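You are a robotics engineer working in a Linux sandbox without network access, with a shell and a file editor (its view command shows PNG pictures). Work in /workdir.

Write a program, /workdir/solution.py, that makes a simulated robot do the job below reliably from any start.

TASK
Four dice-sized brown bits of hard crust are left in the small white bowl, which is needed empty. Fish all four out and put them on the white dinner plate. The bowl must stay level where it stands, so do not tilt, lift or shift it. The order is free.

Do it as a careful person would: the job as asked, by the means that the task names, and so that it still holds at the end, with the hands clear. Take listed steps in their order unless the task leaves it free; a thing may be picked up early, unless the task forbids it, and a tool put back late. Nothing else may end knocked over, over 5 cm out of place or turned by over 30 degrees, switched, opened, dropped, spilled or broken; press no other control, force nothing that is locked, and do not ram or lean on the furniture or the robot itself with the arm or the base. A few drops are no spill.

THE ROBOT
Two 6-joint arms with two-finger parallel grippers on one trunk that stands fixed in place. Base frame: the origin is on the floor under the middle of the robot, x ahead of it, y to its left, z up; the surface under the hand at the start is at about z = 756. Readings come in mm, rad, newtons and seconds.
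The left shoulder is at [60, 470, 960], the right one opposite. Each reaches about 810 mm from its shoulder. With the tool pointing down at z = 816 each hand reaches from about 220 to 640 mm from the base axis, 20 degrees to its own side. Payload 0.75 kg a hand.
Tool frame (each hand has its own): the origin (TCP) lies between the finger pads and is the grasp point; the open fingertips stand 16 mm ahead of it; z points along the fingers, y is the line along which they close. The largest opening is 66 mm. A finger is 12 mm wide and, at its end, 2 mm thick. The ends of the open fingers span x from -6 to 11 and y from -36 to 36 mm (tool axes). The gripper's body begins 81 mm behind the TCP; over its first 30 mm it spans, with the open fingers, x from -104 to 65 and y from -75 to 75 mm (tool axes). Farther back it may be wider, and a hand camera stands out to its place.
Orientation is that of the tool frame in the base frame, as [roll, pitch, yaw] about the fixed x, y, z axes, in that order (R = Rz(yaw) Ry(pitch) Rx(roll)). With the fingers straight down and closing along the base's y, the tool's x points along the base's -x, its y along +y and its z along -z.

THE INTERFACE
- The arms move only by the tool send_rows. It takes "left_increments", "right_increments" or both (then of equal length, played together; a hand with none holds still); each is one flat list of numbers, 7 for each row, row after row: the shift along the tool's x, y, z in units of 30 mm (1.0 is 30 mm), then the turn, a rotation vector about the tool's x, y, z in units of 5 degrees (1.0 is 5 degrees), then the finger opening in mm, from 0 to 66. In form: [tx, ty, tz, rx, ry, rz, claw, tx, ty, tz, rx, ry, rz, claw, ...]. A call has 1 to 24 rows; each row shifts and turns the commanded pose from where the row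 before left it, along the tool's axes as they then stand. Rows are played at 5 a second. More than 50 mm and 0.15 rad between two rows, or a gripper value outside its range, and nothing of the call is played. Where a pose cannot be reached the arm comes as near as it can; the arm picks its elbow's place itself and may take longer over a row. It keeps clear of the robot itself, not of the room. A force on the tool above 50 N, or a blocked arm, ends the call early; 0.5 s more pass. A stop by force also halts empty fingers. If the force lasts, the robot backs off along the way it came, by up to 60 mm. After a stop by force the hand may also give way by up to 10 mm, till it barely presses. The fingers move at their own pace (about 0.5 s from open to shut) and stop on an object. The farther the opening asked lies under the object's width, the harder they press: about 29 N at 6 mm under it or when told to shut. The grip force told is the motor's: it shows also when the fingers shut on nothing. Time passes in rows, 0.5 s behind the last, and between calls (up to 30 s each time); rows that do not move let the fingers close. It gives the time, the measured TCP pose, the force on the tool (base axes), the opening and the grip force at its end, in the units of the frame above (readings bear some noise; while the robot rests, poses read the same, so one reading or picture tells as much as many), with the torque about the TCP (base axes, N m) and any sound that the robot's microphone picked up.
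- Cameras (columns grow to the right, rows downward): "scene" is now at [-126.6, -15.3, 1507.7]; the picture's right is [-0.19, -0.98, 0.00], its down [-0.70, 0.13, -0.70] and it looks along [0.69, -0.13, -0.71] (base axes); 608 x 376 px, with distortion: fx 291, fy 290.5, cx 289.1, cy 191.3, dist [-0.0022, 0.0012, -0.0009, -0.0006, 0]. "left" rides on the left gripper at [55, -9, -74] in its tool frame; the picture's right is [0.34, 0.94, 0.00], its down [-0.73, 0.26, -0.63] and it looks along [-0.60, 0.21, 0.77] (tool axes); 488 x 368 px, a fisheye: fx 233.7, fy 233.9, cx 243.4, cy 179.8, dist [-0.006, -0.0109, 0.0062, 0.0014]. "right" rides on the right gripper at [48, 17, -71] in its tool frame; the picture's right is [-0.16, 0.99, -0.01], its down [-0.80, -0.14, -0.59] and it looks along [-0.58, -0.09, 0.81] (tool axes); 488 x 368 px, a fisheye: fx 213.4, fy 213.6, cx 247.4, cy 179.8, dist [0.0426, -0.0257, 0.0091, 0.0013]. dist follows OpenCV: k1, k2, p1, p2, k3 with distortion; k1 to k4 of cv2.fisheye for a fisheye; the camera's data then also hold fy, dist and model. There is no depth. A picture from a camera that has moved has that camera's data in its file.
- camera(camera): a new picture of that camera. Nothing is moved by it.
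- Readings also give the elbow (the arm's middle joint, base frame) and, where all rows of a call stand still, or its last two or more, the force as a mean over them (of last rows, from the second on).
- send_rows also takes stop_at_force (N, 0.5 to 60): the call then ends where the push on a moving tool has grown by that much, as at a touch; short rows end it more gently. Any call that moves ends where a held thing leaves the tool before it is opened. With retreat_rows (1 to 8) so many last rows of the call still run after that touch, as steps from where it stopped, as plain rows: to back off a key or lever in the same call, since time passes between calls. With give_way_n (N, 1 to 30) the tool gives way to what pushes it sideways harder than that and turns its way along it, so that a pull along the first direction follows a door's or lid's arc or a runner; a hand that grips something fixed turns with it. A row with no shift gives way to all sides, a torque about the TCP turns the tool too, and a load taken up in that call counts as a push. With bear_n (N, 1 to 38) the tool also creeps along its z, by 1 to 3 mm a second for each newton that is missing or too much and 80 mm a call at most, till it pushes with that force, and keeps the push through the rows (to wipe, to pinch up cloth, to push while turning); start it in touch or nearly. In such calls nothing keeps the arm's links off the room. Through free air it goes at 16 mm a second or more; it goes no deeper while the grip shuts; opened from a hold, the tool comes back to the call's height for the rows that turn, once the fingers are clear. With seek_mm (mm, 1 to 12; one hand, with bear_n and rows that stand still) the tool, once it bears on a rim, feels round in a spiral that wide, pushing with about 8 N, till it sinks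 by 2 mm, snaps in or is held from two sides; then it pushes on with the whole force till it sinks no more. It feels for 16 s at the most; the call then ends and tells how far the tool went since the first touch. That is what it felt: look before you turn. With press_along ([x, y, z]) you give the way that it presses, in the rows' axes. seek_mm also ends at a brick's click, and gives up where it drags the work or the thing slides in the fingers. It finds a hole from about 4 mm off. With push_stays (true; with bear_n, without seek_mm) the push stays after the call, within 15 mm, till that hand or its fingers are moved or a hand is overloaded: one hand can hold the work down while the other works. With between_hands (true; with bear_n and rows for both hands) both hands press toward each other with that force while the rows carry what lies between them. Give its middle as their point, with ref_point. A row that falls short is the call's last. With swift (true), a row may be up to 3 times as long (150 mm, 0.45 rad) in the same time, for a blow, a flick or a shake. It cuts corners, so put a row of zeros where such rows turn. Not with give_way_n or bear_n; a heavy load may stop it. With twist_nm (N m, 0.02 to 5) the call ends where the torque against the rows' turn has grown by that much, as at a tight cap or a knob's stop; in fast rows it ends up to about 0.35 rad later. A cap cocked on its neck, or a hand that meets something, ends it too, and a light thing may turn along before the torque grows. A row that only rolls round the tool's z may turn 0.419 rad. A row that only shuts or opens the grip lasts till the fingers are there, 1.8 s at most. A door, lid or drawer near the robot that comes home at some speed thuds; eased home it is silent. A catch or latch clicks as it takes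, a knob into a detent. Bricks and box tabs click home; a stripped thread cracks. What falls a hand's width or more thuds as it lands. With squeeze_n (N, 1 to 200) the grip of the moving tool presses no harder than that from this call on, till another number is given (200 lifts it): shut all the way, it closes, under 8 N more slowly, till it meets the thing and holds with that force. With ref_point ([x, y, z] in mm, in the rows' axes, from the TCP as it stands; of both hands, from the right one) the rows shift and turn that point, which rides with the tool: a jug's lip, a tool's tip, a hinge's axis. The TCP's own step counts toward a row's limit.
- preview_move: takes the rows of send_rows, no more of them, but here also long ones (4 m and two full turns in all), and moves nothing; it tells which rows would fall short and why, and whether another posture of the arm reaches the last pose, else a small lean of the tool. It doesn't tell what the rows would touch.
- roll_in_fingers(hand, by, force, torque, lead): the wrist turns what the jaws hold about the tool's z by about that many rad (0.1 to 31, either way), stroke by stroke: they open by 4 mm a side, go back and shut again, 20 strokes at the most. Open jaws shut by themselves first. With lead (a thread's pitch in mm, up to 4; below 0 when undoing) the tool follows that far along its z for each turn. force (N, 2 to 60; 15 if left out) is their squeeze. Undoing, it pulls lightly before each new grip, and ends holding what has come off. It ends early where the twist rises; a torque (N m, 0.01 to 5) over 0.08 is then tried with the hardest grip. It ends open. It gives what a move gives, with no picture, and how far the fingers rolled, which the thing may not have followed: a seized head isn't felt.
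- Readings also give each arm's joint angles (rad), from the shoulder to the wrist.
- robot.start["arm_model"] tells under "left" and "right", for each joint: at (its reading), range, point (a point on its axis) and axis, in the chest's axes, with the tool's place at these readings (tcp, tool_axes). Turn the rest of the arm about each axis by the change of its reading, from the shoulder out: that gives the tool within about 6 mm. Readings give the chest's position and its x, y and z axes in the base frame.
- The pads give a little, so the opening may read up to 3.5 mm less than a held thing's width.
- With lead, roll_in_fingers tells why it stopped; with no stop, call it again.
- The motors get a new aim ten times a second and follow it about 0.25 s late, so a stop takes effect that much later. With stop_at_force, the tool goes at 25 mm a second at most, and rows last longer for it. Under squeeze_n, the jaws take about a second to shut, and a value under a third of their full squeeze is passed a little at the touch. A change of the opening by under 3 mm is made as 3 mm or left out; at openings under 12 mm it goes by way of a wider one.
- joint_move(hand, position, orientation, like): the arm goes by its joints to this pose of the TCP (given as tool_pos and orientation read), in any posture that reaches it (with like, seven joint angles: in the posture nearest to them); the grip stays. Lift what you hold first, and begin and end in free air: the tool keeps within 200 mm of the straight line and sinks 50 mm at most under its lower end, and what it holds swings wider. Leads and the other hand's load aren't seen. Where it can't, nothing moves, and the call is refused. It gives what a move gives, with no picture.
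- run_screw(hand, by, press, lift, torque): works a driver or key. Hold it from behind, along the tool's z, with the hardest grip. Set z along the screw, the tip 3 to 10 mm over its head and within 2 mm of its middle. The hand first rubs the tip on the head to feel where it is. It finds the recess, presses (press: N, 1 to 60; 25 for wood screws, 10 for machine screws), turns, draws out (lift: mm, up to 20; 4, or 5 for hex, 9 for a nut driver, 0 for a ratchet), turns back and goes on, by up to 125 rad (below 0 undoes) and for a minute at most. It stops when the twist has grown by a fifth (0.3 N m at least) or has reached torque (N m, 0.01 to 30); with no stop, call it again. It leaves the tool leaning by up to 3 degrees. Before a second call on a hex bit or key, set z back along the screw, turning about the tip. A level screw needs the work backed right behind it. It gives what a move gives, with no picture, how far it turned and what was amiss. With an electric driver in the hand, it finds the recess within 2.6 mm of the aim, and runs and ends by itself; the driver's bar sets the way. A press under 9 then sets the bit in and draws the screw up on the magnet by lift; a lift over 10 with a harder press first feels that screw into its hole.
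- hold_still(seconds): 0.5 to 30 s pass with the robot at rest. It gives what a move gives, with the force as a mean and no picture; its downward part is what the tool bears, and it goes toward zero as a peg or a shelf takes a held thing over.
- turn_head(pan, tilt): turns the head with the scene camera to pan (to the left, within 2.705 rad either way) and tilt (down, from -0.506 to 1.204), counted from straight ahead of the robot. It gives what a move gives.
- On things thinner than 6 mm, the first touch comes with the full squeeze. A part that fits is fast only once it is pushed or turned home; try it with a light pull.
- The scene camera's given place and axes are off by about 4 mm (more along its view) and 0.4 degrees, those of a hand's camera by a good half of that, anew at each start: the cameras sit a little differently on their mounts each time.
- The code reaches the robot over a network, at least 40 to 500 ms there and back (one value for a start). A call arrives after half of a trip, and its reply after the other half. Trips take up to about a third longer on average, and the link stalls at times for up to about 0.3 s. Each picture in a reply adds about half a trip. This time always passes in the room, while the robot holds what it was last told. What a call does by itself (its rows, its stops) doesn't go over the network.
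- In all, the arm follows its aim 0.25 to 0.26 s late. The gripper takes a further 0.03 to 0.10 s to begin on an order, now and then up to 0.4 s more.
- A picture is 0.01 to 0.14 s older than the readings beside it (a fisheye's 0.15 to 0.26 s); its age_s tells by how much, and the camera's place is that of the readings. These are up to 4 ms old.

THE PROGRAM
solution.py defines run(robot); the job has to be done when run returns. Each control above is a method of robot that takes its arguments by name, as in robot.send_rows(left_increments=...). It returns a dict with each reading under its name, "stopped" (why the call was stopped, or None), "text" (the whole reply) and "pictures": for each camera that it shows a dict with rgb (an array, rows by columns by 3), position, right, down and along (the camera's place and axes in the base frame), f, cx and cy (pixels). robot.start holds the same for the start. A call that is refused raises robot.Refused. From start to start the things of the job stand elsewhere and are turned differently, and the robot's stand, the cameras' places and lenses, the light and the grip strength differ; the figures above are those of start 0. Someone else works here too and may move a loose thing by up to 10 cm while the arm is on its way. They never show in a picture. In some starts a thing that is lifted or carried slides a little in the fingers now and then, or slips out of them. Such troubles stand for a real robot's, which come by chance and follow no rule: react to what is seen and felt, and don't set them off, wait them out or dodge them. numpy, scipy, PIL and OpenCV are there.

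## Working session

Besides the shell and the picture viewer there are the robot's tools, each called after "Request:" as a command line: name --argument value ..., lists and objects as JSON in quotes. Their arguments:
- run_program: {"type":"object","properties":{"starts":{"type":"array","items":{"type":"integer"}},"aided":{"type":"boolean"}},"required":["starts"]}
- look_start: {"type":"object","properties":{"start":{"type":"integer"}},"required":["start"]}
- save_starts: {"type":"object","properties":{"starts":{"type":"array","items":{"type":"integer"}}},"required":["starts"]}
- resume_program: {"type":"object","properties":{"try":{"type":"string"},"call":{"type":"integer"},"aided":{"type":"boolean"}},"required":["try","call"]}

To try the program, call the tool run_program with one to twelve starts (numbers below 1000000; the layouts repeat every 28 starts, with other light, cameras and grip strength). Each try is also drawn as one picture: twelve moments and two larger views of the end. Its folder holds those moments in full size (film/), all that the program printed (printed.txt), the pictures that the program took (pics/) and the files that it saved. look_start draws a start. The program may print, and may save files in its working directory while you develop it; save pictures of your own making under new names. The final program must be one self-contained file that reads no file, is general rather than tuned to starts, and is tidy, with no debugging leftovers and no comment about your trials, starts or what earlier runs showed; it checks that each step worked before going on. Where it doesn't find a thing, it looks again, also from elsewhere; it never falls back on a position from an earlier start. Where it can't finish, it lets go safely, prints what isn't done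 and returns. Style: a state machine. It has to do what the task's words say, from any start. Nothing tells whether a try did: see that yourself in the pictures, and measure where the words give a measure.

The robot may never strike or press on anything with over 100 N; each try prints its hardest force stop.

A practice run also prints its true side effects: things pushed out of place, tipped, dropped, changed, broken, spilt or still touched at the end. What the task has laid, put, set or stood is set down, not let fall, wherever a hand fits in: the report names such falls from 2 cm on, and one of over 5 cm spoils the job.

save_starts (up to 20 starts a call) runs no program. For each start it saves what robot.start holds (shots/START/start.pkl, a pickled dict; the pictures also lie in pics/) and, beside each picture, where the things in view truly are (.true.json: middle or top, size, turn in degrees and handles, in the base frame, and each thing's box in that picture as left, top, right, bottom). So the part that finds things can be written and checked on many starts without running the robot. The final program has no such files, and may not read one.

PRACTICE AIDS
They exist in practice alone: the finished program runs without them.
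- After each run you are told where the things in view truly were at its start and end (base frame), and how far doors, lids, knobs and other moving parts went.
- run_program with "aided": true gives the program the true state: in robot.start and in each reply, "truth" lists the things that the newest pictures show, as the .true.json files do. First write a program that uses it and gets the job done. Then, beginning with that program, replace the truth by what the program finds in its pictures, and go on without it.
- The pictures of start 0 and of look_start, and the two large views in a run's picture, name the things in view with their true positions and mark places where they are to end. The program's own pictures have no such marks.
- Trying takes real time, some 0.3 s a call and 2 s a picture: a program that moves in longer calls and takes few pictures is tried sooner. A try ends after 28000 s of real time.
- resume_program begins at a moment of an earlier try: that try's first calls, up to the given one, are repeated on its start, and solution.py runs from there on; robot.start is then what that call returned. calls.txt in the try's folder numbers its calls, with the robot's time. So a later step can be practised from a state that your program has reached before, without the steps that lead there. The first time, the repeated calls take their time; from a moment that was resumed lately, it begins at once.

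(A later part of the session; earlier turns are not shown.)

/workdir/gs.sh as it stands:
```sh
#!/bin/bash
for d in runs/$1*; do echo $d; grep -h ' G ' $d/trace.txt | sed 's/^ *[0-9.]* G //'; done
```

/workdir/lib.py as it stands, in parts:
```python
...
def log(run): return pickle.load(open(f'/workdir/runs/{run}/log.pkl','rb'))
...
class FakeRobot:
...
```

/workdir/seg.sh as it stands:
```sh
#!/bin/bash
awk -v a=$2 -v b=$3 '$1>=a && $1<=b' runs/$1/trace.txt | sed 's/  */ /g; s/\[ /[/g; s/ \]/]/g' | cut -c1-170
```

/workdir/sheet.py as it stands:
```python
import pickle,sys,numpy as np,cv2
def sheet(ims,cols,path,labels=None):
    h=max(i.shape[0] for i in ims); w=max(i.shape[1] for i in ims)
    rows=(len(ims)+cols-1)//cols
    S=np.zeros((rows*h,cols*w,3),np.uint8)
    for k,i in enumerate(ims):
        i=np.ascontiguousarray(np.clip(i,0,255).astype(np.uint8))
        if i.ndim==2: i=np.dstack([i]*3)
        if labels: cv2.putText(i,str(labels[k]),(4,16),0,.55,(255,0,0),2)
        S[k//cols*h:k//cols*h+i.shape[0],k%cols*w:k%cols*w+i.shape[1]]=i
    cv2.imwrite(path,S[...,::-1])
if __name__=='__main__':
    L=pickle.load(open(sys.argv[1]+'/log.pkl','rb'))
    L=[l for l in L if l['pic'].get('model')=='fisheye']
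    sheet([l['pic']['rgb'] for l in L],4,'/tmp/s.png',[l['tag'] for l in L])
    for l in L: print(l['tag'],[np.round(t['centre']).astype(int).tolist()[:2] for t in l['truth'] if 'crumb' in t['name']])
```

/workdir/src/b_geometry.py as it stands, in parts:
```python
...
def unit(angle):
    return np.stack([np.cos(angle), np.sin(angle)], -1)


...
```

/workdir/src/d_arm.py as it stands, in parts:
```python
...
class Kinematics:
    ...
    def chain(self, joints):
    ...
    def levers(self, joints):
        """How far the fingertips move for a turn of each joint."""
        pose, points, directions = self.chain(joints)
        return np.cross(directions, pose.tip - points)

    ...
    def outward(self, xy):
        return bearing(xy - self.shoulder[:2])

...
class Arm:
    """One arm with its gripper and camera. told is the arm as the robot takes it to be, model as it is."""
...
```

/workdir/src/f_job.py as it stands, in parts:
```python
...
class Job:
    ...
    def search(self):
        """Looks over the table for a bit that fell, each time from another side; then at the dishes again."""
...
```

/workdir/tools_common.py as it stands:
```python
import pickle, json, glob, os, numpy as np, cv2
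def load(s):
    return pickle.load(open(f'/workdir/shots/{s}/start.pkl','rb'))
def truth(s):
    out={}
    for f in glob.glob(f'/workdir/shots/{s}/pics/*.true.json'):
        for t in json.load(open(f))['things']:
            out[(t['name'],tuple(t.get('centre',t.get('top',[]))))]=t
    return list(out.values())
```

Request:
run_program --starts '[13,14,15,16,17,18,19,20]' --aided true

```text
start 13: the program ran to its end; ended at 312 s after 286 calls; force stops 0; side effects: none; picture: runs/026_start13/film.png
truly, at the start (base frame, mm): 
truly, at the end (base frame, mm): 
truly, parts that move: label maker z key slides from 0 (shut) to 2 (open) mm: -0 at the start, -0 to -0 on the way, -0 at the end; label maker x key slides from 0 (shut) to 2 (open) mm: -0 at the start, -0 to -0 on the way, -0 at the end; label maker c key slides from 0 (shut) to 2 (open) mm: -0 at the start, -0 to -0 on the way, -0 at the end; label maker v key slides from 0 (shut) to 2 (open) mm: -0 at the start, -0 to -0 on the way, -0 at the end; label maker a key slides from 0 (shut) to 2 (open) mm: -0 at the start, -0 to -0 on the way, -0 at the end; label maker b key slides from 0 (shut) to 2 (open) mm: -0 at the start, -0 to -0 on the way, -0 at the end; badge press lever turns from 0 (shut) to 21 (open) degrees: -0 at the start, -0 to -0 on the way, -0 at the end; heat press start button slides from 0 (shut) to 2 (open) mm: -0 at the start, -0 to -0 on the way, -0 at the end
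LOCA1 APPR6 GRAS4 SET_4 RAKE1 bowl 5

start 14: the program ran to its end; ended at 306 s after 289 calls; force stops 0; side effects: none; picture: runs/026_start14/film.png
truly, at the start (base frame, mm): crumb of crust middle [426.0, 173.0, 767.0], turned -67.0 degrees; dinner plate middle [607.0, 263.0, 770.0], turned -159.0 degrees; crumb of crust middle [410.0, 227.0, 767.0], turned -90.0 degrees; crumb of crust middle [369.0, 171.0, 766.0], turned 59.0 degrees; crumb of crust middle [375.0, 207.0, 767.0], turned -95.0 degrees; small bowl middle [394.0, 195.0, 788.0], turned 93.0 degrees; eraser middle [407.0, 440.0, 764.0], turned -9.0 degrees; crumpled paper middle [332.0, 483.0, 781.0], turned 136.0 degrees; blank coaster middle [407.0, 349.0, 762.0], turned 67.0 degrees; badge press lever middle [607.0, 64.0, 876.0], turned to -0.0 degrees (shut 0.0, open 21.0); glue stick cap middle [596.0, 527.0, 835.0], turned -87.0 degrees; whiteboard eraser middle [433.0, 578.0, 774.0], turned -97.0 degrees; nail polish cap middle [597.0, -124.0, 815.0], turned -87.0 degrees; badge blank middle [590.0, -62.0, 763.0], turned -24.0 degrees; crumpled paper middle [321.0, 612.0, 781.0], turned 93.0 degrees; glue stick middle [596.0, 527.0, 796.0], turned -87.0 degrees
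truly, at the end (base frame, mm): crumb of crust middle [639.0, 256.0, 768.0], turned -25.0 degrees; dinner plate middle [606.0, 262.0, 770.0], turned -159.0 degrees; crumb of crust middle [615.0, 281.0, 769.0], turned -99.0 degrees; crumb of crust middle [583.0, 268.0, 768.0], turned 76.0 degrees; crumb of crust middle [610.0, 237.0, 769.0], turned -71.0 degrees; small bowl middle [394.0, 194.0, 788.0], turned 94.0 degrees; badge press lever middle [607.0, 64.0, 876.0], turned to -0.0 degrees (shut 0.0, open 21.0); heat press start button middle [760.0, 261.0, 776.0], slid to -0.0 (shut 0.0, open 2.0); badge press middle [649.0, 73.0, 829.0], turned -78.0 degrees; gold bangle middle [681.0, 432.0, 763.0], turned -87.0 degrees; blank coaster middle [407.0, 349.0, 762.0], turned 67.0 degrees; glue stick cap middle [596.0, 527.0, 835.0], turned -87.0 degrees; heat press platen middle [861.0, 312.0, 817.0], turned to -0.0 degrees (shut 0.0, open 80.0); glue stick middle [596.0, 527.0, 796.0], turned -87.0 degrees; silver ring middle [795.0, 107.0, 762.0], turned -87.0 degrees; eraser middle [407.0, 440.0, 764.0], turned -9.0 degrees
truly, parts that move: badge press lever turns from 0 (shut) to 21 (open) degrees: -0 at the start, -0 to -0 on the way, -0 at the end; label maker delete button slides from 0 (shut) to 2 (open) mm: -0 at the start, -0 to -0 on the way, -0 at the end; desk top drawer slides from 0 (shut) to 447 (open) mm: 0 at the start, 0 to 0 on the way, 0 at the end; heat press platen turns from 0 (shut) to 80 (open) degrees: -0 at the start, -0 to -0 on the way, -0 at the end; heat press start button slides from 0 (shut) to 2 (open) mm: -0 at the start, -0 to -0 on the way, -0 at the end
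LOCA1 APPR6 GRAS4 SET_4 RAKE1 bowl 1

start 15: the program ran to its end; ended at 493 s after 439 calls; force stops 0; side effects: none; picture: runs/026_start15/film.png
truly, at the start (base frame, mm): crumb of crust middle [405.0, 149.0, 775.0], turned -58.0 degrees; dinner plate middle [609.0, 216.0, 780.0], turned 1.0 degrees; crumb of crust middle [394.0, 188.0, 775.0], turned 118.0 degrees; crumb of crust middle [359.0, 149.0, 775.0], turned -134.0 degrees; crumb of crust middle [352.0, 192.0, 775.0], turned 49.0 degrees; small bowl middle [370.0, 166.0, 795.0], turned 106.0 degrees; badge press lever middle [627.0, 37.0, 884.0], turned to -0.0 degrees (shut 0.0, open 21.0); crumpled paper middle [340.0, 500.0, 790.0], turned 129.0 degrees; blank coaster middle [415.0, 349.0, 770.0], turned 37.0 degrees; nail polish cap middle [597.0, -146.0, 824.0], turned -89.0 degrees; eraser middle [437.0, 461.0, 773.0], turned -18.0 degrees; badge blank middle [605.0, -79.0, 772.0], turned -70.0 degrees; nail polish bottle middle [597.0, -146.0, 790.0], turned -89.0 degrees; crumpled paper middle [348.0, 600.0, 790.0], turned 91.0 degrees; whiteboard eraser middle [459.0, 562.0, 782.0], turned -99.0 degrees; gel polish cap middle [652.0, -155.0, 824.0], turned -89.0 degrees
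truly, at the end (base frame, mm): crumb of crust middle [616.0, 240.0, 777.0], turned 7.0 degrees; dinner plate middle [608.0, 222.0, 780.0], turned 1.0 degrees; crumb of crust middle [609.0, 200.0, 777.0], turned -129.0 degrees; crumb of crust middle [586.0, 230.0, 778.0], turned -113.0 degrees; crumb of crust middle [640.0, 216.0, 776.0], turned -136.0 degrees; small bowl middle [372.0, 175.0, 795.0], turned 112.0 degrees; badge press lever middle [627.0, 37.0, 884.0], turned to -0.0 degrees (shut 0.0, open 21.0); heat press start button middle [774.0, 233.0, 784.0], slid to -0.0 (shut 0.0, open 2.0); badge press middle [668.0, 48.0, 837.0], turned -76.0 degrees; gold bangle middle [702.0, 406.0, 771.0], turned -89.0 degrees; blank coaster middle [415.0, 349.0, 770.0], turned 37.0 degrees; glue stick cap middle [620.0, 505.0, 844.0], turned -89.0 degrees; glue stick middle [620.0, 505.0, 805.0], turned -89.0 degrees; heat press platen middle [878.0, 279.0, 826.0], turned to -0.0 degrees (shut 0.0, open 80.0); silver ring middle [803.0, 78.0, 771.0], turned -89.0 degrees; eraser middle [437.0, 461.0, 773.0], turned -18.0 degrees
truly, parts that move: badge press lever turns from 0 (shut) to 21 (open) degrees: -0 at the start, -0 to -0 on the way, -0 at the end; label maker v key slides from 0 (shut) to 2 (open) mm: -0 at the start, -0 to -0 on the way, -0 at the end; label maker n key slides from 0 (shut) to 2 (open) mm: -0 at the start, -0 to -0 on the way, -0 at the end; label maker m key slides from 0 (shut) to 2 (open) mm: -0 at the start, -0 to -0 on the way, -0 at the end; label maker delete button slides from 0 (shut) to 2 (open) mm: -0 at the start, -0 to -0 on the way, -0 at the end; desk top drawer slides from 0 (shut) to 447 (open) mm: 0 at the start, 0 to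 0 on the way, 0 at the end; heat press platen turns from 0 (shut) to 80 (open) degrees: -0 at the start, -0 to -0 on the way, -0 at the end; heat press start button slides from 0 (shut) to 2 (open) mm: -0 at the start, -0 to -0 on the way, -0 at the end
LIFT was interrupted: stopped in row 1 (left hand): the held thing left the tool; the commanded pose is now the measured one
LIFT was interrupted: stopped in row 1 (left hand): the held thing left the tool; the commanded pose is now the measured one
LIFT was interrupted: stopped in row 1 (left hand): the held thing left the tool; the commanded pose is now the measured one
LIFT was interrupted: stopped in row 1 (left hand): the held thing left the tool; the commanded pose is now the measured one
CARRY was interrupted: stopped in row 8 (left hand): the held thing left the tool; the commanded pose is now the measured one
LOCA1 APPR12 GRAS8 SET_3 RAKE3 bowl 9

start 16: the program ran to its end; ended at 267 s after 242 calls; force stops 0; side effects: none; picture: runs/026_start16/film.png
truly, at the start (base frame, mm): crumb of crust middle [429.0, 152.0, 759.0], turned -58.0 degrees; dinner plate middle [618.0, 255.0, 763.0], turned -174.0 degrees; crumb of crust middle [421.0, 196.0, 758.0], turned 7.0 degrees; crumb of crust middle [374.0, 141.0, 758.0], turned 81.0 degrees; crumb of crust middle [374.0, 180.0, 758.0], turned 12.0 degrees; small bowl middle [396.0, 168.0, 780.0], turned 93.0 degrees; blank coaster middle [372.0, 314.0, 753.0], turned 85.0 degrees; eraser middle [393.0, 439.0, 756.0], turned -74.0 degrees; crumpled paper middle [334.0, 504.0, 773.0], turned 133.0 degrees; glue stick cap middle [601.0, 497.0, 827.0], turned -87.0 degrees; badge press lever middle [616.0, 74.0, 867.0], turned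 to -0.0 degrees (shut 0.0, open 21.0); whiteboard eraser middle [438.0, 550.0, 765.0], turned -97.0 degrees; glue stick middle [601.0, 497.0, 788.0], turned -87.0 degrees; badge blank middle [599.0, -43.0, 755.0], turned -50.0 degrees; tape roll middle [518.0, 554.0, 758.0], turned -87.0 degrees; crumpled paper middle [326.0, 585.0, 773.0], turned 93.0 degrees
truly, at the end (base frame, mm): crumb of crust middle [644.0, 251.0, 761.0], turned -10.0 degrees; dinner plate middle [618.0, 255.0, 763.0], turned -173.0 degrees; crumb of crust middle [616.0, 222.0, 761.0], turned -95.0 degrees; crumb of crust middle [624.0, 281.0, 760.0], turned 95.0 degrees; crumb of crust middle [593.0, 253.0, 760.0], turned 34.0 degrees; small bowl middle [407.0, 157.0, 780.0], turned 88.0 degrees; badge press lever middle [616.0, 74.0, 867.0], turned to -0.0 degrees (shut 0.0, open 21.0); heat press start button middle [762.0, 230.0, 767.0], slid to -0.0 (shut 0.0, open 2.0); gold bangle middle [685.0, 401.0, 755.0], turned -87.0 degrees; badge press middle [659.0, 73.0, 820.0], turned -91.0 degrees; glue stick cap middle [601.0, 497.0, 827.0], turned -87.0 degrees; glue stick middle [601.0, 497.0, 788.0], turned -87.0 degrees; heat press platen middle [864.0, 279.0, 809.0], turned to -0.0 degrees (shut 0.0, open 80.0); blank coaster middle [372.0, 314.0, 753.0], turned 85.0 degrees; heat press middle [862.0, 279.0, 780.0], turned -87.0 degrees; eraser middle [393.0, 439.0, 756.0], turned -74.0 degrees
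truly, parts that move: badge press lever turns from 0 (shut) to 21 (open) degrees: -0 at the start, -0 to -0 on the way, -0 at the end; label maker z key slides from 0 (shut) to 2 (open) mm: -0 at the start, -0 to -0 on the way, -0 at the end; label maker x key slides from 0 (shut) to 2 (open) mm: -0 at the start, -0 to -0 on the way, -0 at the end; label maker c key slides from 0 (shut) to 2 (open) mm: -0 at the start, -0 to -0 on the way, -0 at the end; label maker v key slides from 0 (shut) to 2 (open) mm: -0 at the start, -0 to -0 on the way, -0 at the end; label maker b key slides from 0 (shut) to 2 (open) mm: -0 at the start, -0 to -0 on the way, -0 at the end; desk top drawer slides from 0 (shut) to 447 (open) mm: 0 at the start, 0 to 0 on the way, 0 at the end; heat press start button slides from 0 (shut) to 2 (open) mm: -0 at the start, -0 to -0 on the way, -0 at the end
LOCA1 APPR4 GRAS4 SET_4 bowl 16

start 17: the program ran to its end; ended at 349 s after 336 calls; force stops 1, the hardest at 50 N; side effects: none; picture: runs/026_start17/film.png
truly, at the start (base frame, mm): crumb of crust middle [354.0, 131.0, 773.0], turned 34.0 degrees; dinner plate middle [529.0, 247.0, 778.0], turned 95.0 degrees; crumb of crust middle [356.0, 179.0, 773.0], turned -47.0 degrees; crumb of crust middle [303.0, 142.0, 773.0], turned -97.0 degrees; crumb of crust middle [318.0, 184.0, 773.0], turned -117.0 degrees; small bowl middle [340.0, 161.0, 795.0], turned 75.0 degrees; blank coaster middle [316.0, 410.0, 768.0], turned 129.0 degrees; eraser middle [358.0, 498.0, 771.0], turned -38.0 degrees; crumpled paper middle [274.0, 543.0, 788.0], turned 135.0 degrees; glue stick cap middle [541.0, 549.0, 842.0], turned -85.0 degrees; nail polish cap middle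 [530.0, -109.0, 822.0], turned -41.0 degrees; whiteboard eraser middle [376.0, 594.0, 780.0], turned -95.0 degrees; glue stick middle [541.0, 549.0, 803.0], turned -85.0 degrees; badge press lever middle [601.0, 83.0, 882.0], turned to -0.0 degrees (shut 0.0, open 21.0); nail polish bottle middle [530.0, -109.0, 788.0], turned -41.0 degrees; tape roll middle [456.0, 601.0, 773.0], turned -85.0 degrees
truly, at the end (base frame, mm): crumb of crust middle [501.0, 247.0, 775.0], turned 57.0 degrees; dinner plate middle [529.0, 246.0, 778.0], turned 95.0 degrees; crumb of crust middle [537.0, 267.0, 775.0], turned -21.0 degrees; crumb of crust middle [522.0, 232.0, 776.0], turned -35.0 degrees; crumb of crust middle [558.0, 239.0, 776.0], turned -112.0 degrees; small bowl middle [344.0, 156.0, 795.0], turned 74.0 degrees; badge press lever middle [601.0, 83.0, 882.0], turned to -0.0 degrees (shut 0.0, open 21.0); heat press start button middle [714.0, 289.0, 782.0], slid to -0.0 (shut 0.0, open 2.0); badge press middle [644.0, 86.0, 835.0], turned -85.0 degrees; gold bangle middle [630.0, 457.0, 769.0], turned -85.0 degrees; glue stick cap middle [541.0, 549.0, 842.0], turned -85.0 degrees; blank coaster middle [316.0, 410.0, 768.0], turned 129.0 degrees; heat press platen middle [814.0, 343.0, 824.0], turned to -0.0 degrees (shut 0.0, open 80.0); glue stick middle [541.0, 549.0, 803.0], turned -85.0 degrees; heat press middle [812.0, 343.0, 795.0], turned -85.0 degrees; eraser middle [358.0, 498.0, 771.0], turned -38.0 degrees
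truly, parts that move: badge press lever turns from 0 (shut) to 21 (open) degrees: -0 at the start, -0 to -0 on the way, -0 at the end; label maker v key slides from 0 (shut) to 2 (open) mm: -0 at the start, -0 to -0 on the way, -0 at the end; label maker c key slides from 0 (shut) to 2 (open) mm: -0 at the start, -0 to -0 on the way, -0 at the end; label maker b key slides from 0 (shut) to 2 (open) mm: -0 at the start, -0 to -0 on the way, -0 at the end; label maker x key slides from 0 (shut) to 2 (open) mm: -0 at the start, -0 to -0 on the way, -0 at the end; label maker n key slides from 0 (shut) to 2 (open) mm: -0 at the start, -0 to -0 on the way, -0 at the end; desk top drawer slides from 0 (shut) to 447 (open) mm: 0 at the start, 0 to 0 on the way, 0 at the end; heat press start button slides from 0 (shut) to 2 (open) mm: -0 at the start, -0 to -0 on the way, -0 at the end
GRASP was interrupted: stopped in row 1 (left hand): the force on the tool passed its limit at 50 N (the readings are from after the stop); the commanded pose is now the measured one
LOCA1 APPR7 GRAS5 SET_4 RAKE2 bowl 6

start 18: the program ran to its end; ended at 295 s after 270 calls; force stops 0; side effects: none; picture: runs/026_start18/film.png
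truly, at the start (base frame, mm): crumb of crust middle [350.0, 169.0, 775.0], turned 71.0 degrees; dinner plate middle [570.0, 192.0, 779.0], turned 4.0 degrees; crumb of crust middle [336.0, 210.0, 775.0], turned -55.0 degrees; crumb of crust middle [309.0, 151.0, 775.0], turned 24.0 degrees; crumb of crust middle [310.0, 194.0, 775.0], turned 112.0 degrees; small bowl middle [324.0, 185.0, 796.0], turned 96.0 degrees; crumpled paper middle [320.0, 444.0, 789.0], turned 114.0 degrees; badge press lever middle [612.0, 7.0, 884.0], turned to -0.0 degrees (shut 0.0, open 21.0); eraser middle [404.0, 436.0, 772.0], turned -50.0 degrees; blank coaster middle [413.0, 338.0, 770.0], turned 105.0 degrees; whiteboard eraser middle [410.0, 546.0, 782.0], turned -94.0 degrees; glue stick cap middle [578.0, 476.0, 843.0], turned -88.0 degrees; crumpled paper middle [305.0, 567.0, 789.0], turned 92.0 degrees; nail polish cap middle [566.0, -175.0, 823.0], turned -88.0 degrees; badge blank middle [582.0, -94.0, 771.0], turned -70.0 degrees; tape roll middle [496.0, 533.0, 774.0], turned -88.0 degrees
truly, at the end (base frame, mm): crumb of crust middle [592.0, 167.0, 777.0], turned 128.0 degrees; dinner plate middle [572.0, 193.0, 779.0], turned 5.0 degrees; crumb of crust middle [603.0, 197.0, 777.0], turned -14.0 degrees; crumb of crust middle [556.0, 176.0, 777.0], turned 44.0 degrees; crumb of crust middle [555.0, 209.0, 777.0], turned 132.0 degrees; small bowl middle [329.0, 180.0, 796.0], turned 94.0 degrees; badge press lever middle [612.0, 7.0, 884.0], turned to -0.0 degrees (shut 0.0, open 21.0); heat press start button middle [736.0, 207.0, 784.0], slid to -0.0 (shut 0.0, open 2.0); blank coaster middle [413.0, 338.0, 770.0], turned 105.0 degrees; gold bangle middle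 [662.0, 379.0, 771.0], turned -88.0 degrees; badge press middle [655.0, 9.0, 837.0], turned -88.0 degrees; glue stick cap middle [578.0, 476.0, 843.0], turned -88.0 degrees; glue stick middle [578.0, 476.0, 804.0], turned -88.0 degrees; heat press platen middle [839.0, 255.0, 826.0], turned to -0.0 degrees (shut 0.0, open 80.0); eraser middle [404.0, 436.0, 772.0], turned -50.0 degrees; heat press middle [837.0, 255.0, 797.0], turned -88.0 degrees
truly, parts that move: badge press lever turns from 0 (shut) to 21 (open) degrees: -0 at the start, -0 to -0 on the way, -0 at the end; label maker c key slides from 0 (shut) to 2 (open) mm: -0 at the start, -0 to -0 on the way, -0 at the end; label maker v key slides from 0 (shut) to 2 (open) mm: -0 at the start, -0 to -0 on the way, -0 at the end; label maker x key slides from 0 (shut) to 2 (open) mm: -0 at the start, -0 to -0 on the way, -0 at the end; label maker b key slides from 0 (shut) to 2 (open) mm: -0 at the start, -0 to -0 on the way, -0 at the end; label maker n key slides from 0 (shut) to 2 (open) mm: -0 at the start, -0 to -0 on the way, -0 at the end; desk top drawer slides from 0 (shut) to 447 (open) mm: 0 at the start, 0 to 0 on the way, 0 at the end; label maker z key slides from 0 (shut) to 2 (open) mm: -0 at the start, -0 to -0 on the way, -0 at the end
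LOCA1 APPR6 GRAS4 SET_4 RAKE1 bowl 7

start 19: the program ran to its end; ended at 299 s after 262 calls; force stops 0; side effects: none; picture: runs/026_start19/film.png
truly, at the start (base frame, mm): crumb of crust middle [387.0, 97.0, 762.0], turned -158.0 degrees; dinner plate middle [568.0, 277.0, 766.0], turned -178.0 degrees; crumb of crust middle [392.0, 126.0, 762.0], turned -8.0 degrees; crumb of crust middle [353.0, 82.0, 762.0], turned -178.0 degrees; crumb of crust middle [361.0, 117.0, 762.0], turned 76.0 degrees; small bowl middle [369.0, 100.0, 784.0], turned 100.0 degrees; blank coaster middle [444.0, 408.0, 757.0], turned 154.0 degrees; glue stick cap middle [559.0, 542.0, 830.0], turned -84.0 degrees; eraser middle [364.0, 490.0, 759.0], turned -54.0 degrees; glue stick middle [559.0, 542.0, 791.0], turned -84.0 degrees; gold bangle middle [650.0, 451.0, 758.0], turned -84.0 degrees; badge press lever middle [608.0, 109.0, 871.0], turned to -0.0 degrees (shut 0.0, open 21.0); whiteboard eraser middle [394.0, 584.0, 769.0], turned -94.0 degrees; crumpled paper middle [293.0, 531.0, 776.0], turned 136.0 degrees; tape roll middle [473.0, 593.0, 761.0], turned -84.0 degrees; nail polish cap middle [542.0, -87.0, 810.0], turned -125.0 degrees
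truly, at the end (base frame, mm): crumb of crust middle [563.0, 298.0, 764.0], turned -130.0 degrees; dinner plate middle [565.0, 275.0, 766.0], turned -178.0 degrees; crumb of crust middle [573.0, 254.0, 764.0], turned -125.0 degrees; crumb of crust middle [600.0, 280.0, 764.0], turned -178.0 degrees; crumb of crust middle [546.0, 274.0, 764.0], turned -135.0 degrees; small bowl middle [373.0, 95.0, 784.0], turned 101.0 degrees; badge press lever middle [608.0, 109.0, 871.0], turned to -0.0 degrees (shut 0.0, open 21.0); heat press start button middle [738.0, 285.0, 771.0], slid to -0.0 (shut 0.0, open 2.0); badge press middle [651.0, 109.0, 824.0], turned -90.0 degrees; blank coaster middle [444.0, 408.0, 757.0], turned 154.0 degrees; gold bangle middle [650.0, 451.0, 758.0], turned -84.0 degrees; glue stick cap middle [559.0, 542.0, 830.0], turned -84.0 degrees; glue stick middle [559.0, 542.0, 791.0], turned -84.0 degrees; heat press platen middle [837.0, 341.0, 813.0], turned to -0.0 degrees (shut 0.0, open 80.0); silver ring middle [781.0, 134.0, 758.0], turned -84.0 degrees; heat press middle [834.0, 341.0, 784.0], turned -84.0 degrees
truly, parts that move: badge press lever turns from 0 (shut) to 21 (open) degrees: -0 at the start, -0 to -0 on the way, -0 at the end; heat press start button slides from 0 (shut) to 2 (open) mm: -0 at the start, -0 to -0 on the way, -0 at the end; desk top drawer slides from 0 (shut) to 447 (open) mm: 0 at the start, 0 to 0 on the way, 0 at the end; heat press platen turns from 0 (shut) to 80 (open) degrees: -0 at the start, -0 to -0 on the way, -0 at the end
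LOCA1 APPR4 GRAS4 SET_4 bowl 6

start 20: the program ran to its end; ended at 341 s after 265 calls; force stops 0; side effects: none; picture: runs/026_start20/film.png
truly, at the start (base frame, mm): crumb of crust middle [391.0, 171.0, 774.0], turned 114.0 degrees; dinner plate middle [616.0, 233.0, 778.0], turned -75.0 degrees; crumb of crust middle [394.0, 209.0, 774.0], turned 68.0 degrees; crumb of crust middle [348.0, 166.0, 774.0], turned 60.0 degrees; crumb of crust middle [342.0, 214.0, 774.0], turned 135.0 degrees; small bowl middle [372.0, 187.0, 794.0], turned 75.0 degrees; crumpled paper middle [346.0, 470.0, 789.0], turned 113.0 degrees; blank coaster middle [386.0, 357.0, 769.0], turned 102.0 degrees; badge press lever middle [643.0, 56.0, 883.0], turned to -0.0 degrees (shut 0.0, open 21.0); badge blank middle [588.0, -67.0, 771.0], turned -88.0 degrees; nail polish cap middle [603.0, -149.0, 823.0], turned -88.0 degrees; eraser middle [473.0, 454.0, 777.0], turned -47.0 degrees; crumpled paper middle [343.0, 592.0, 789.0], turned 92.0 degrees; nail polish bottle middle [603.0, -149.0, 789.0], turned -88.0 degrees; whiteboard eraser middle [454.0, 556.0, 781.0], turned -98.0 degrees; gel polish cap middle [659.0, -157.0, 823.0], turned -88.0 degrees
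truly, at the end (base frame, mm): crumb of crust middle [590.0, 243.0, 776.0], turned 136.0 degrees; dinner plate middle [616.0, 233.0, 778.0], turned -73.0 degrees; crumb of crust middle [607.0, 214.0, 776.0], turned 56.0 degrees; crumb of crust middle [626.0, 254.0, 774.0], turned 67.0 degrees; crumb of crust middle [580.0, 254.0, 776.0], turned -143.0 degrees; small bowl middle [379.0, 182.0, 794.0], turned 76.0 degrees; badge press lever middle [643.0, 56.0, 883.0], turned to -0.0 degrees (shut 0.0, open 21.0); heat press start button middle [774.0, 232.0, 783.0], slid to -0.0 (shut 0.0, open 2.0); gold bangle middle [699.0, 404.0, 770.0], turned -88.0 degrees; badge press middle [686.0, 57.0, 836.0], turned -88.0 degrees; glue stick cap middle [616.0, 501.0, 843.0], turned -88.0 degrees; glue stick middle [616.0, 501.0, 804.0], turned -88.0 degrees; eraser middle [473.0, 454.0, 777.0], turned -47.0 degrees; blank coaster middle [386.0, 357.0, 769.0], turned 102.0 degrees; heat press platen middle [877.0, 280.0, 825.0], turned to -0.0 degrees (shut 0.0, open 80.0); silver ring middle [806.0, 78.0, 770.0], turned -88.0 degrees
truly, parts that move: badge press lever turns from 0 (shut) to 21 (open) degrees: -0 at the start, -0 to -0 on the way, -0 at the end; label maker x key slides from 0 (shut) to 2 (open) mm: -0 at the start, -0 to -0 on the way, -0 at the end; label maker z key slides from 0 (shut) to 2 (open) mm: -0 at the start, -0 to -0 on the way, -0 at the end; label maker c key slides from 0 (shut) to 2 (open) mm: -0 at the start, -0 to -0 on the way, -0 at the end; label maker v key slides from 0 (shut) to 2 (open) mm: -0 at the start, -0 to -0 on the way, -0 at the end; label maker b key slides from 0 (shut) to 2 (open) mm: -0 at the start, -0 to -0 on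 the way, -0 at the end; label maker delete button slides from 0 (shut) to 2 (open) mm: -0 at the start, -0 to -0 on the way, -0 at the end; desk top drawer slides from 0 (shut) to 447 (open) mm: 27.1 at the start, 27.1 to 27.1 on the way, 27.1 at the end
LIFT was interrupted: stopped in row 6 (left hand): the held thing left the tool; the commanded pose is now the measured one
CARRY was interrupted: stopped in row 6 (left hand): the held thing left the tool; the commanded pose is now the measured one
LOCA1 APPR6 GRAS5 SET_3 bowl 9
```

```bash
cd /workdir && ./gs.sh 026 | cut -c1-190; grep -h calib runs/026*/trace.txt | sed 's/  */ /g'
```

```text
runs/026_start13
32s l6,0 w11/24 R6 c18x12 a-20 r25 $0 f-0 e0,-1 ^+1.6(1) >+2.5 o12.2 v+0.1 >-0.1 o10.8 g4 t13 ^+3.7 o10.8 g4 =10.8 ok B1
102s l0,0 w13/26 R18 c17x12 a-14 r6 $1 f+1 e1,1(4) ^+2.1(1) >+2.3 o15.0 v+0.0(1) >+1.7 o7.3 g11 t6(1) ^+8.1 o7.0 g6(1) =6.6 ok B4
162s l17,6 w15/25 R5 r34 $5 f-1 e-0,-0 ^+1.4 ^+1.5 >+1.6 o16.1 v-0.3 >-0.1 o11.2 g4 ^+6.4 o11.2 g4 =11.2 ok 
236s l0,-17 w13/0 R8 c21x12 a4 r33 $6 f-0 e-0,1(2) ^+3.3 z+8.6 F-6 r32(1) =0.0 raked B1
261s l3,-9 w12/22 R5 c21x12 a-4 r31 $5 f-0 e-0,-0(2) ^+4.7(1) >+6.0 o12.6 v-0.8 >+0.1 o10.5 g5 ^+2.8 o10.5 g4 =10.5 ok B1
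runs/026_start14
43s l11,3 w12/22 R6 c24x13 a-5 r24 $2 f-1 e-0,-1(3) ^+1.2 >+0.9 o12.9 v-0.3 >-0.0 o11.5 g4 ^+5.3 o11.5 g3 =11.5 ok B3
102s l-11,-3 w13/23 R6 c18x12 a5 r20 $2 f-1 e0,-0 ^+1.6 >+2.1 o14.8 v+0.3 >+0.7 o10.0 g3(1) ^+3.3 o8.5 g3 =8.5 ok B1
170s l20,-3 w12/25 R6 c20x12 a-15 r38 $2 f-0 e-0,-0(2) ^+1.5 >+1.5 o13.7 v-0.1 >-0.2 o10.4 g8 t3(1) ^+2.8 o10.4 g8 =10.4 ok B3
230s l0,-23 w12/0 R4 c18x12 a-58 r37 $8 f+1 e-0,-0 ^+1.1(1) z+6.5 F-9 r13(1) =0.0 raked B2
258s l-3,0 w10/23 R7 c18x12 a-21 r11 $0 f+0 e-0,-0 ^+1.8 >+2.1 o12.9 v+0.0(1) >-0.0 o10.4 g5(1) ^+2.8 o10.4 g5 =10.4 ok B2
runs/026_start15
32s l11,0 w11/24 R6 c24x13 a-3 r24 $1 f-1 e0,1 ^+1.0 >+1.0 o12.4 v+1.1 >-0.0 o11.4 g5 ^+3.8 o11.4 g5 =11.4 ok B0
96s l-3,-20 w12/0 R6 c19x13 a-10 r30 $6 f-2 e0,1(1) ^+3.6(3) z+5.4 F-6 r17(1) =0.0 raked B5
125s l-6,-3 w11/24 R6 c19x13 a1 r14 $1 f-1 e-0,0(1) ^+1.4 >+1.4 o13.1 v+0.4 >+0.6 o8.9 g13(1) =4.7(1) FAIL B1
160s l-6,-3 w11/24 R7 c19x13 a1 r13 $8 f-1 e0,-1(1) ^+1.2(1) >+1.3 o12.2 v-0.1 >+0.1 o10.6 g5(1) =3.6(1) FAIL B2
196s l0,-14 w14/0 R9 c19x13 a-15 r19 $6 f-1 e-0,0(1) ^+1.7(1) z+2.8 F-7 r11 =0.0 raked B2
225s l29,9 w11/18 R4 c18x12 a-4 r40 $11 f+1 e2,-3 ^+2.6(1) >+4.9 o12.4(2) v-0.3 >+1.0 o7.2 g10 t3(1) =2.9(5) FAIL B7
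264s l-3,0 w11/24 R6 c19x13 a2 r9 $0 f-0 e-0,1 ^+1.0 >+1.4 o12.7 v+0.4(1) >-0.5 o11.3 g4(1) ^+5.4 o6.5 g21(2) =4.0(31) FAIL B29
300s l3,0 w18/28 R6 c19x13 a80 r12 $6 f-0 e-2,-0 ^+1.2(1) >+1.0 o19.6 v+0.3 >+0.0 o17.0 g3(1) ^+6.1 o17.0 g3(1) =17.0 ok B1
345s l0,-23 w11/0 R6 c20x12 a0 r31 $6 f-1 e-1,-0 ^+1.1 z+4.1 F-8 r6(1) =0.0 raked B1
377s l23,-3 w13/23 R1 c18x12 a10 r46 $14 f+0 e-0,0(4) ^+1.8(1) >+0.8 o14.8 v+0.0 >-0.4 o10.1 g4(1) ^+2.6 o10.1 g5 =10.1 ok B4
441s l0,0 w13/26 R8 c20x12 a7 r7 $11 f-0 e1,0(3) ^+1.4 >+1.4 o13.7 v+0.3 >-0.1 o10.1 g8(1) ^+2.9 o10.1 g8 =10.1 ok B3
runs/026_start16
30s l11,-3 w11/24 R5 c17x11 a3 r25 $1 f-4 e-1,-0(3) ^+2.6(1) >+1.7 o12.6 v-0.3 >-0.1 o7.5 g16(2) ^+2.8 o7.2 g15(1) =7.0 ok B1
86s l20,-3 w14/27 R5 c24x13 a-16 r35 $2 f-1 e0,-1(1) ^+3.3(1) >+3.5 o16.0 v-0.1 >-0.3 o11.5 g6 t3(4) ^+2.8 o11.5 g6 =11.5 ok B4
139s l23,9 w11/21 R7 c17x11 a-6 r36 $7 f+1 e-0,0(1) ^+1.1 >+1.1 o13.0 v-0.3 >+0.1 o9.1 g13 t3(1) ^+3.9 o5.9 g3(12) =5.8 ok B14
201s l26,3 w16/29 R5 c19x11 a36 r40 $9 f-3 e0,-0(1) ^+1.1 ^+3.2 >+4.1 o17.0 v-0.2(3) >-0.0 o14.1 g3 t71(1) ^+3.7 o12.6 g4 =12.6 ok B4
runs/026_start17
29s l6,-6 w12/22 R5 c20x12 a-11 r25 $3 f-3 e1,-0(2) ^+2.0 >+1.4 o12.9 v-0.1 >-0.1 o10.9 g4(1) ^+5.9 o10.9 g4 =10.9 ok B3
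93s l0,20 w11/0 R5 c17x11 a-7 r34 $6 f-2 e-1,1(1) ^+0.8 z+6.6 F-7 r12 =0.0 raked B1
121s l0,0 w10/23 R8 c17x11 a-13 r11 $0 f-0 e-0,-1(1) ^+1.4 >+1.8 o12.8 v+0.3 >-0.0 o8.8 g16 t4(1) ^+2.7 o8.7 g16 =8.7 ok B0
175s l-3,-20 w13/0 R6 c17x12 a-14 r31 $6 f-0 e0,1 ^+1.1(1) z+5.1 F-6 r9(1) =0.0 raked B3
201s l0,0 w11/24 R9 c17x12 a1 r8 $0 f+0 e0,1 ^+2.6 >+2.8 o13.2 v+0.1 =8.5(1) FAIL B1
233s l0,0 w12/25 R11 c17x12 a-4 r6 $7 f+0 e-0,-0(1) ^+2.7 >+2.7 o13.2 v+0.6 >-0.2 o10.0 g5(1) ^+4.5 o9.8 g4 =9.8 ok B1
296s l29,-3 w18/28 R5 c23x13 a-43 r44 $10 f-0 e0,1 ^+1.4 >+2.0 o19.9 v-0.2 >+0.6 o13.2 g4 ^+4.5 o12.9 g3 =12.9 ok B0
runs/026_start18
29s l6,0 w11/24 R6 c17x11 a-2 r19 $0 f-2 e-1,-0(1) ^+3.7 >+4.2 o13.2 v+0.1 >-0.0 o9.2 g12(1) ^+4.4 o6.9 g26(4) =6.9 ok B5
89s l17,-3 w11/21 R5 c19x11 a-14 r30 $2 f-2 e-1,0(1) ^+1.7(2) >+2.5 o12.5 v+0.1 >+0.0 o10.6 g6 ^+4.5 o10.6 g6 =10.6 ok B3
164s l11,-3 w13/26 R5 c23x12 a-7 r23 $1 f-0 e-1,0(1) ^+2.4 >+2.0 o13.9 v+0.3 >-0.0 o11.2 g4 ^+2.8 o11.2 g5 =11.2 ok B1
218s l0,17 w9/0 R7 c17x11 a-18 r29 $6 f+1 e0,-1 ^+0.7(1) z+5.9 F-8 r13 =0.0 raked B1
245s l-3,0 w10/23 R8 c17x11 a-22 r12 $0 f-0 e-1,-2(1) ^+1.2 >+1.4 o12.2 v+0.1 >-0.0 o9.2 g15 ^+2.9 o9.2 g15 =9.2 ok B1
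runs/026_start19
33s l3,0 w10/23 R6 c17x11 a-20 r22 $0 f+1 e0,-1(1) ^+1.6 >+1.7 o12.5 v+1.5 >-1.8 o16.5 v-1.8 >+0.1 o13.2 g3 ^+3.2 o11.2 g5 =11.2 ok B1
102s l9,3 w12/25 R7 c18x12 a1 r22 $1 f+0 e0,-0(1) ^+4.6 >+5.6 o13.9 v+0.1 >+1.0 o7.9 g5 t3(1) ^+3.7 o8.4 g5 =8.4 ok B1
180s l-14,-3 w12/25 R6 c23x13 a-1 r22 $1 f+1 e0,0(4) ^+1.1(1) >+1.6 o13.4 v+0.3 >+0.0 o11.0 g6 ^+3.4 o11.0 g6 =11.0 ok B5
238s l26,3 w17/27 R7 c20x12 a32 r36 $7 f+0 e0,0 ^+1.0 >+1.1 o18.0 v-0.4 >-0.0 o9.2 g21(1) ^+2.8 o9.2 g21 =9.2 ok B1
runs/026_start20
37s l14,3 w11/24 R5 c17x11 a-7 r28 $2 f-3 e0,-1(1) ^+2.5 >+2.4 o12.9 v-0.3 >+0.1 o8.7 g14 ^+4.7 o8.7 g14 =9.2 ok B1
110s l14,-3 w13/26 R6 c24x13 a-11 r32 $1 f-1 e1,-0(1) ^+1.4 >+1.6 o14.0 v-0.3 >+0.1 o12.0 g3 ^+3.0 o12.0 g3 =3.9 FAIL B1
149s l0,0 w9/22 R10 c24x13 a-7 r6 $0 f-0 e0,0(1) ^+1.2 >+1.3 o13.1 t74 v-0.1 >+0.1 o5.3 g30 t91(3) ^+5.1 o6.0 g4 =5.8 ok B4
237s l20,3 w14/27 R5 c21x13 a-5 r37 $2 f-0 e1,1 ^+3.5 >+3.6 o15.6 v+0.0 >-0.1 o11.3 g6(1) ^+2.9 o11.3 g6 =11.3 ok B1
299s l29,0 w12/25 R7 c19x12 a-2 r41 $3 f+2 e-1,0 ^+1.5 >+1.6 o14.0 v-0.0 >+0.6 o9.9 g6 t7(1) ^+5.5 o9.9 g6 =9.9 ok B1
 17.0 calib True [-1.5 -1. 2.2 5.1 -2.8 0. ] [ 1.2 1. -4.2] [388.6 26.4] R 75.6 rim 820.3 err 0.89
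 18.5 calib True [ 0.5 -0.9 1.4 -1.2 -2. 0. ] [0.9 2.4 0.9] [394.4 197.2] R 68.9 rim 813.2 err 0.42
 18.4 calib True [ 1.8 -0.9 1.5 -4.2 -2. 0. ] [ 0.4 0.9 -1.1] [368.6 168.5] R 66.1 rim 820.3 err 0.41
 16.6 calib True [ 1.9 -0.2 0.4 -4.3 -0.4 0. ] [-2.3 -0.6 2.8] [393.2 162.6] R 68.5 rim 806.8 err 0.41
 19.0 calib True [ 0.8 0.2 -0.3 -1.8 0.4 0. ] [-1.2 -0.6 1.7] [339.5 160.4] R 69.2 rim 821.2 err 0.22
 18.4 calib True [-0.6 0.4 -0.6 1.2 0.9 0. ] [-0.5 2. -0.2] [325.1 181.9] R 70.3 rim 821.8 err 0.41
 18.0 calib True [-0.8 -1.3 2.1 1.8 -2.8 0. ] [-1.4 -0.1 -0.3] [374.2 106.2] R 70.3 rim 806.8 err 0.41
 19.4 calib True [-1.3 -1.2 1.8 2.8 -2.6 0. ] [-2. 0.2 2.8] [372. 192.7] R 66.7 rim 818.2 err 0.92
```

```bash
cd /workdir && grep -n 'PINCH\b.*=\|SQUEEZE =' old/*/a_head.py; cat exp10.py | head -60; ls runs | tr '\n' ' '; ./seg.sh 026_start15 282 292 | head -24
```

```text
old/src_016/a_head.py:25:SQUEEZE = 2.5
old/src_023/a_head.py:29:PINCH = 4.0
old/src_023/a_head.py:30:SQUEEZE = 4.0
old/src_025/a_head.py:29:PINCH = 4.0
old/src_025/a_head.py:30:SQUEEZE = 4.0

_run=run
TRIALS=[(0,0.0),(0,0.17),(0,-0.17),(90,0.0),(0,0.0),(90,0.0),(0,0.17),(0,-0.17)]
def run(robot):
    robot.start['arm_model']=ARM_MODEL
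    robot.start['pictures']=robot.camera(camera='scene')['pictures']
    st={'i':-1}; od=disc; og=Planner.grasp; oc=Job.check_bowl; oi=Arm.__init__
    def ini(s,*a): oi(s,*a); s.aim_lost[:]=True
    Arm.__init__=ini
    def grasp(s,bit,others,floor,stay=False):
        ax,side=TRIALS[st['i']]; s.failures.clear()
        if ax:
            s.failures+= [Grasp(bit,0,Pose(np.zeros(3),pointing_down(bit.direction)),0,0,0)]*4
        def d(c,r,step): L=od(c,r,step); L=L[abs(L[:,1])<.01]; L[:,1]=side; return L
        globals()['disc']=d
        try: g=og(s,bit,others,floor,stay)
        finally: globals()['disc']=od
        g=g or og(s,bit,others,floor,stay)
        if stay and g: print('trial',ax,side,'heading %.0f'%np.degrees(g.pose.heading),[(t['yaw'],t['size']) for t in robot.hold_still(seconds=.5)['truth'] if 'crumb' in t['name'] and s.bowl.holds(np.array(t['centre'][:2]))])
        return g
    Planner.grasp=grasp
    def cb(s):
        st['i']+=1
        return State.DONE if st['i']==len(TRIALS) else oc(s)
    Job.check_bowl=cb
    def carry(s):
        a=s.arm; s.lay(Pose(at_height(s.bowl.xy+[-10,10],s.bowl.floor),a.pose.axes)) if a.move(Pose(at_height(s.bowl.xy+[-10,10],s.low),a.pose.axes)) is None else 0
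        return State.CHECK_BOWL
    Job.carry=carry
    _run(robot)
003_start0 004_start0 005_start0 006_start1 006_start2 007_start1 007_start10 007_start3 007_start4 008_start0 009_start1 009_start10 009_start2 010_start2 011_start1 011_start10 011_start2 012_start10 013_start10 014_start2 015_start2 016_start1 016_start10 016_start3 017_start10 018_start10 019_start10 020_start10 020_start3 020_start4 021_start10 021_start4 022_start10 023_start11 023_start5 023_start6 023_start7 023_start8 023_start9 024_start10 024_start5 024_start8 024_start9 025_start12 025_start13 025_start5 025_start8 026_start13 026_start14 026_start15 026_start16 026_start17 026_start18 026_start19 026_start20  282.1 g [376.6 166.9 774.8] [4.2, -4.4, -6.4] ([380, 166, 776], 33.0, 7, 19) [[382.0, 154.0]] o 10.7 2.0
 283.8 g [377.6 166. 778.9] [5.7, -5.0, -4.2] ([381, 166, 777], 31.0, 16, 19) [[383.0, 154.0]] o 6.5 20.6
 284.7 !! stopped in row 1 (left hand): the held thing left the tool; the commanded pose is now the measured one {}
 284.7 G 264s l-3,0 w11/24 R6 c19x13 a2 r9 $0 f-0 e-0,1 ^+1.0 >+1.4 o12.7 v+0.4(1) >-0.5 o11.3 g4(1) ^+5.4 o6.5 g21(2) =4.0(31) FAIL B29
 284.7 RECOVER
 285.8 grip [378.7 164.2 781.6] [-2.5, 1.5, -0.8] ([368, 191, 775], 50.0, 1, 19) [[368.0, 181.0]] o 15.0 0.0
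 287.6 move [378.7 164.2 842.3] h34 l[-3. 1.4] err [-10.2 6.2 -5.2] F [-0.6, 0.8, -8.5] o 15.0
 287.6 CHECK_BOWL
 289.3 move [383.6 161.4 943.4] h35 l[0. 0.] err [-0.6 -7.9 1.5] F [-0.8, 0.5, -9.3] o 65.6
 289.3 pic 32 left
 289.3 dish [366.5 183.6] R66.0 q0.87
 289.3 bits [407. 164.6]:78 [365.5 191.7]:145 [393.1 199.6]:145
 289.3 plan [407. 164.6] [409.7 163.7 776.1] h164 l[22.9 -5.7] o22 a35 room 2.4 head 111 $14.6
 289.3 plan [365.5 191.7] [365.5 191.8 772.9] h-46 l[0. 0.] o27 a86 room 7.0 head 71 $9.5
 289.3 plan [393.1 199.6] [400.5 209.4 773.7] h-36 l[-2.9 -22.9] o0 a16 room 4.1 head 60 $9.8
 289.3 APPROACH
```

```bash
cd /workdir && cat > drift2.py <<'E'
import re,sys,glob,numpy as np,collections
S=collections.defaultdict(list)
for pre in sys.argv[1:]:
  for f in sorted(glob.glob(f'runs/{pre}*/trace.txt')):
    last=None; state=''; ph=0; prev=''
    for ln in open(f):
        w=ln.split()
        if len(w)==2 and w[1].isupper(): state=w[1]; ph=0; prev=''
        m=re.search(r'\[\[([-\d.]+), ([-\d.]+)\]\]',ln)
        if not m: continue
        b=np.array(m.groups(),float); sh=np.array([60,470*(1 if b[1]>0 else -1)]); o=(b-sh)/np.linalg.norm(b-sh)
        key=None
        if w[1]!=prev: ph+=1; prev=w[1]; key=(state,ph,w[1]); S[key].append(np.zeros(2)); cur=key
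        if last is not None: d=b-last; S[cur][-1]+=[d@o,o[0]*d[1]-o[1]*d[0]]
        last=b
for k in sorted(S):
    a=np.array(S[k])
    if len(a)>3 and abs(a).max()>0: print(k,len(a),'mean %.2f %.2f'%tuple(np.clip(a,-5,5).mean(0)),'sd %.2f %.2f'%tuple(np.clip(a,-5,5).std(0)))
E
python drift2.py 026; ./seg.sh 026_start14 43 60 | head -24
```

```text
('DESCEND', 1, 'g') 37 mean 1.23 0.02 sd 1.29 0.48
('DESCEND', 3, 'g') 37 mean -0.06 0.10 sd 0.30 0.50
('GRASP', 1, 'grip') 36 mean 0.04 0.03 sd 1.07 0.63
('LIFT', 1, 'g') 36 mean 0.44 -0.06 sd 1.40 0.94
('RAKE', 1, 'g') 8 mean 1.15 -0.21 sd 1.60 0.45
('RAKE', 2, 'skim') 8 mean -0.02 0.01 sd 0.80 0.60
('RECOVER', 1, 'grip') 5 mean -1.56 1.00 sd 1.78 2.05
 44.3 move [399.4 174.6 779.9] h51 l[11.5 2.9] err [-0.7 0.9 -1.3] F [-1.6, 3.1, 5.5] o 22.2
 45.1 g [399.4 174.3 778.3] [-9.0, 6.6, 4.1] ([399, 173, 766], 56.0, 0, 24) [[394.0, 195.0]] o 22.2 0.1
 45.9 g [399.9 173.4 778.4] [-4.5, 4.1, 6.3] ([399, 173, 766], 56.0, 0, 24) [[394.0, 195.0]] o 22.2 0.0
 46.7 g [400.4 173.1 778.] [-2.4, 2.1, 5.3] ([399, 173, 766], 56.0, 0, 24) [[394.0, 195.0]] o 22.2 0.1
 47.5 g [399.3 174.1 774.7] [-12.7, 7.5, 2.5] ([399, 173, 766], 56.0, 0, 24) [[394.0, 195.0]] o 22.2 0.0
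 48.3 g [399. 174.5 774.4] [-8.7, 4.5, 4.4] ([399, 173, 766], 56.0, 0, 24) [[394.0, 195.0]] o 22.2 0.0
 49.1 g [398.8 175.8 771.8] [-8.4, 6.3, 4.5] ([399, 173, 766], 56.0, 0, 24) [[394.0, 195.0]] o 22.2 0.1
 50.0 g [398.6 175.1 771.] [-1.9, 1.0, 5.3] ([399, 173, 766], 56.0, 0, 24) [[394.0, 195.0]] o 22.2 0.0
 50.7 g [398.5 173.8 769.8] [-7.6, 5.0, 3.7] ([399, 173, 766], 56.0, 0, 24) [[394.0, 195.0]] o 22.2 0.0
 51.5 g [398.6 175.5 767.9] [-7.8, 6.0, 3.0] ([399, 173, 766], 56.0, 0, 24) [[394.0, 195.0]] o 22.2 0.1
 52.3 g [398.2 175.7 766.7] [-8.5, 5.9, 4.7] ([399, 173, 766], 56.0, 0, 24) [[394.0, 195.0]] o 22.2 0.0
 53.1 g [397.9 175.6 765.6] [-11.4, 7.5, 6.5] ([399, 173, 766], 56.0, 0, 24) [[394.0, 195.0]] o 22.2 0.2
 53.9 g [399. 174. 765.6] [-7.1, 6.0, 9.3] ([400, 171, 766], 56.0, 0, 24) [[395.0, 193.0]] o 22.2 0.1
 54.7 g [399.7 174. 765.8] [-2.3, 1.4, 8.8] ([401, 171, 766], 57.0, 0, 24) [[396.0, 193.0]] o 22.2 0.2
 54.7 felt -1.1
 54.7 bits [400.1 176.2]:217 [413.7 226.]:82
 55.5 g [399.7 173.8 765.7] [3.4, -2.0, -4.5] ([401, 171, 766], 57.0, 0, 24) [[396.0, 193.0]] o 22.2 0.3
 56.3 g [399.9 173.9 765.8] [2.8, -2.3, -7.2] ([401, 171, 766], 57.0, 0, 24) [[396.0, 193.0]] o 22.2 0.0
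 57.1 g [399.9 173.9 765.9] [4.1, -4.2, -7.5] ([401, 171, 766], 57.0, 0, 24) [[396.0, 193.0]] o 22.2 0.0
 57.9 g [400.2 173.3 767.] [2.3, -2.8, -9.3] ([401, 171, 766], 57.0, 0, 24) [[396.0, 193.0]] o 22.2 0.1
 58.6 g [399.2 176. 766.7] [-0.3, 0.8, -4.1] ([401, 171, 766], 57.0, 0, 24) [[396.0, 193.0]] o 22.2 0.1
 59.6 grip [399. 176. 766.7] [4.8, -3.9, -1.7] ([398, 173, 766], 54.0, 0, 24) [[396.0, 193.0]] o 12.9 0.1
```

```bash
cd /workdir && cat > /tmp/t.py <<'E'
import sys; sys.path.insert(0,'/workdir')
from lib import *
import os
R=[]
for run in [r for r in sorted(os.listdir('runs')) if r[:3] in sys.argv[1:]]:
    D=log(run); J=D['J']; a=Arm(FakeRobot(D['start']),J[-1][0]); m=a.told
    J=[j for j in J if j[0]==a.side]
    def dz(i): return (m.levers(J[i][3])[1,2]*(J[i][2]-J[i-1][2])[1])
    for i in range(8,len(J)-1):
        if all(J[k][1]=='g' and -4<dz(k)<-1 for k in range(i-4,i+1)) and dz(i+1)>3 and J[i+1][4]:
            L=m.levers(J[i][3]); o=unit(m.outward(m.chain(J[i][3])[0].xy)); row=[]
            for k in (i-2,i-1,i):
                d=(L[:,:2]@o)*(J[k][3]-J[k-1][3]); row+=[d[1],d[2],d[4],(L[4,:2]@o)*(J[k][2]-J[k-1][2])[4]]
            R.append(row)
R=np.array(R); np.set_printoptions(precision=2); print(len(R)); print('sh el wr wr_cmd');print(R.mean(0).reshape(3,4)); print(R.std(0).reshape(3,4))
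E
python /tmp/t.py 025 026
```

```text
71
sh el wr wr_cmd
[[-0.67  0.1   0.46  0.79]
 [-0.13  0.22  0.38  0.64]
 [-0.03  0.04  0.47  0.  ]]
[[0.37 0.69 0.95 1.13]
 [0.25 0.84 0.73 0.8 ]
 [0.18 0.62 0.74 0.  ]]
```

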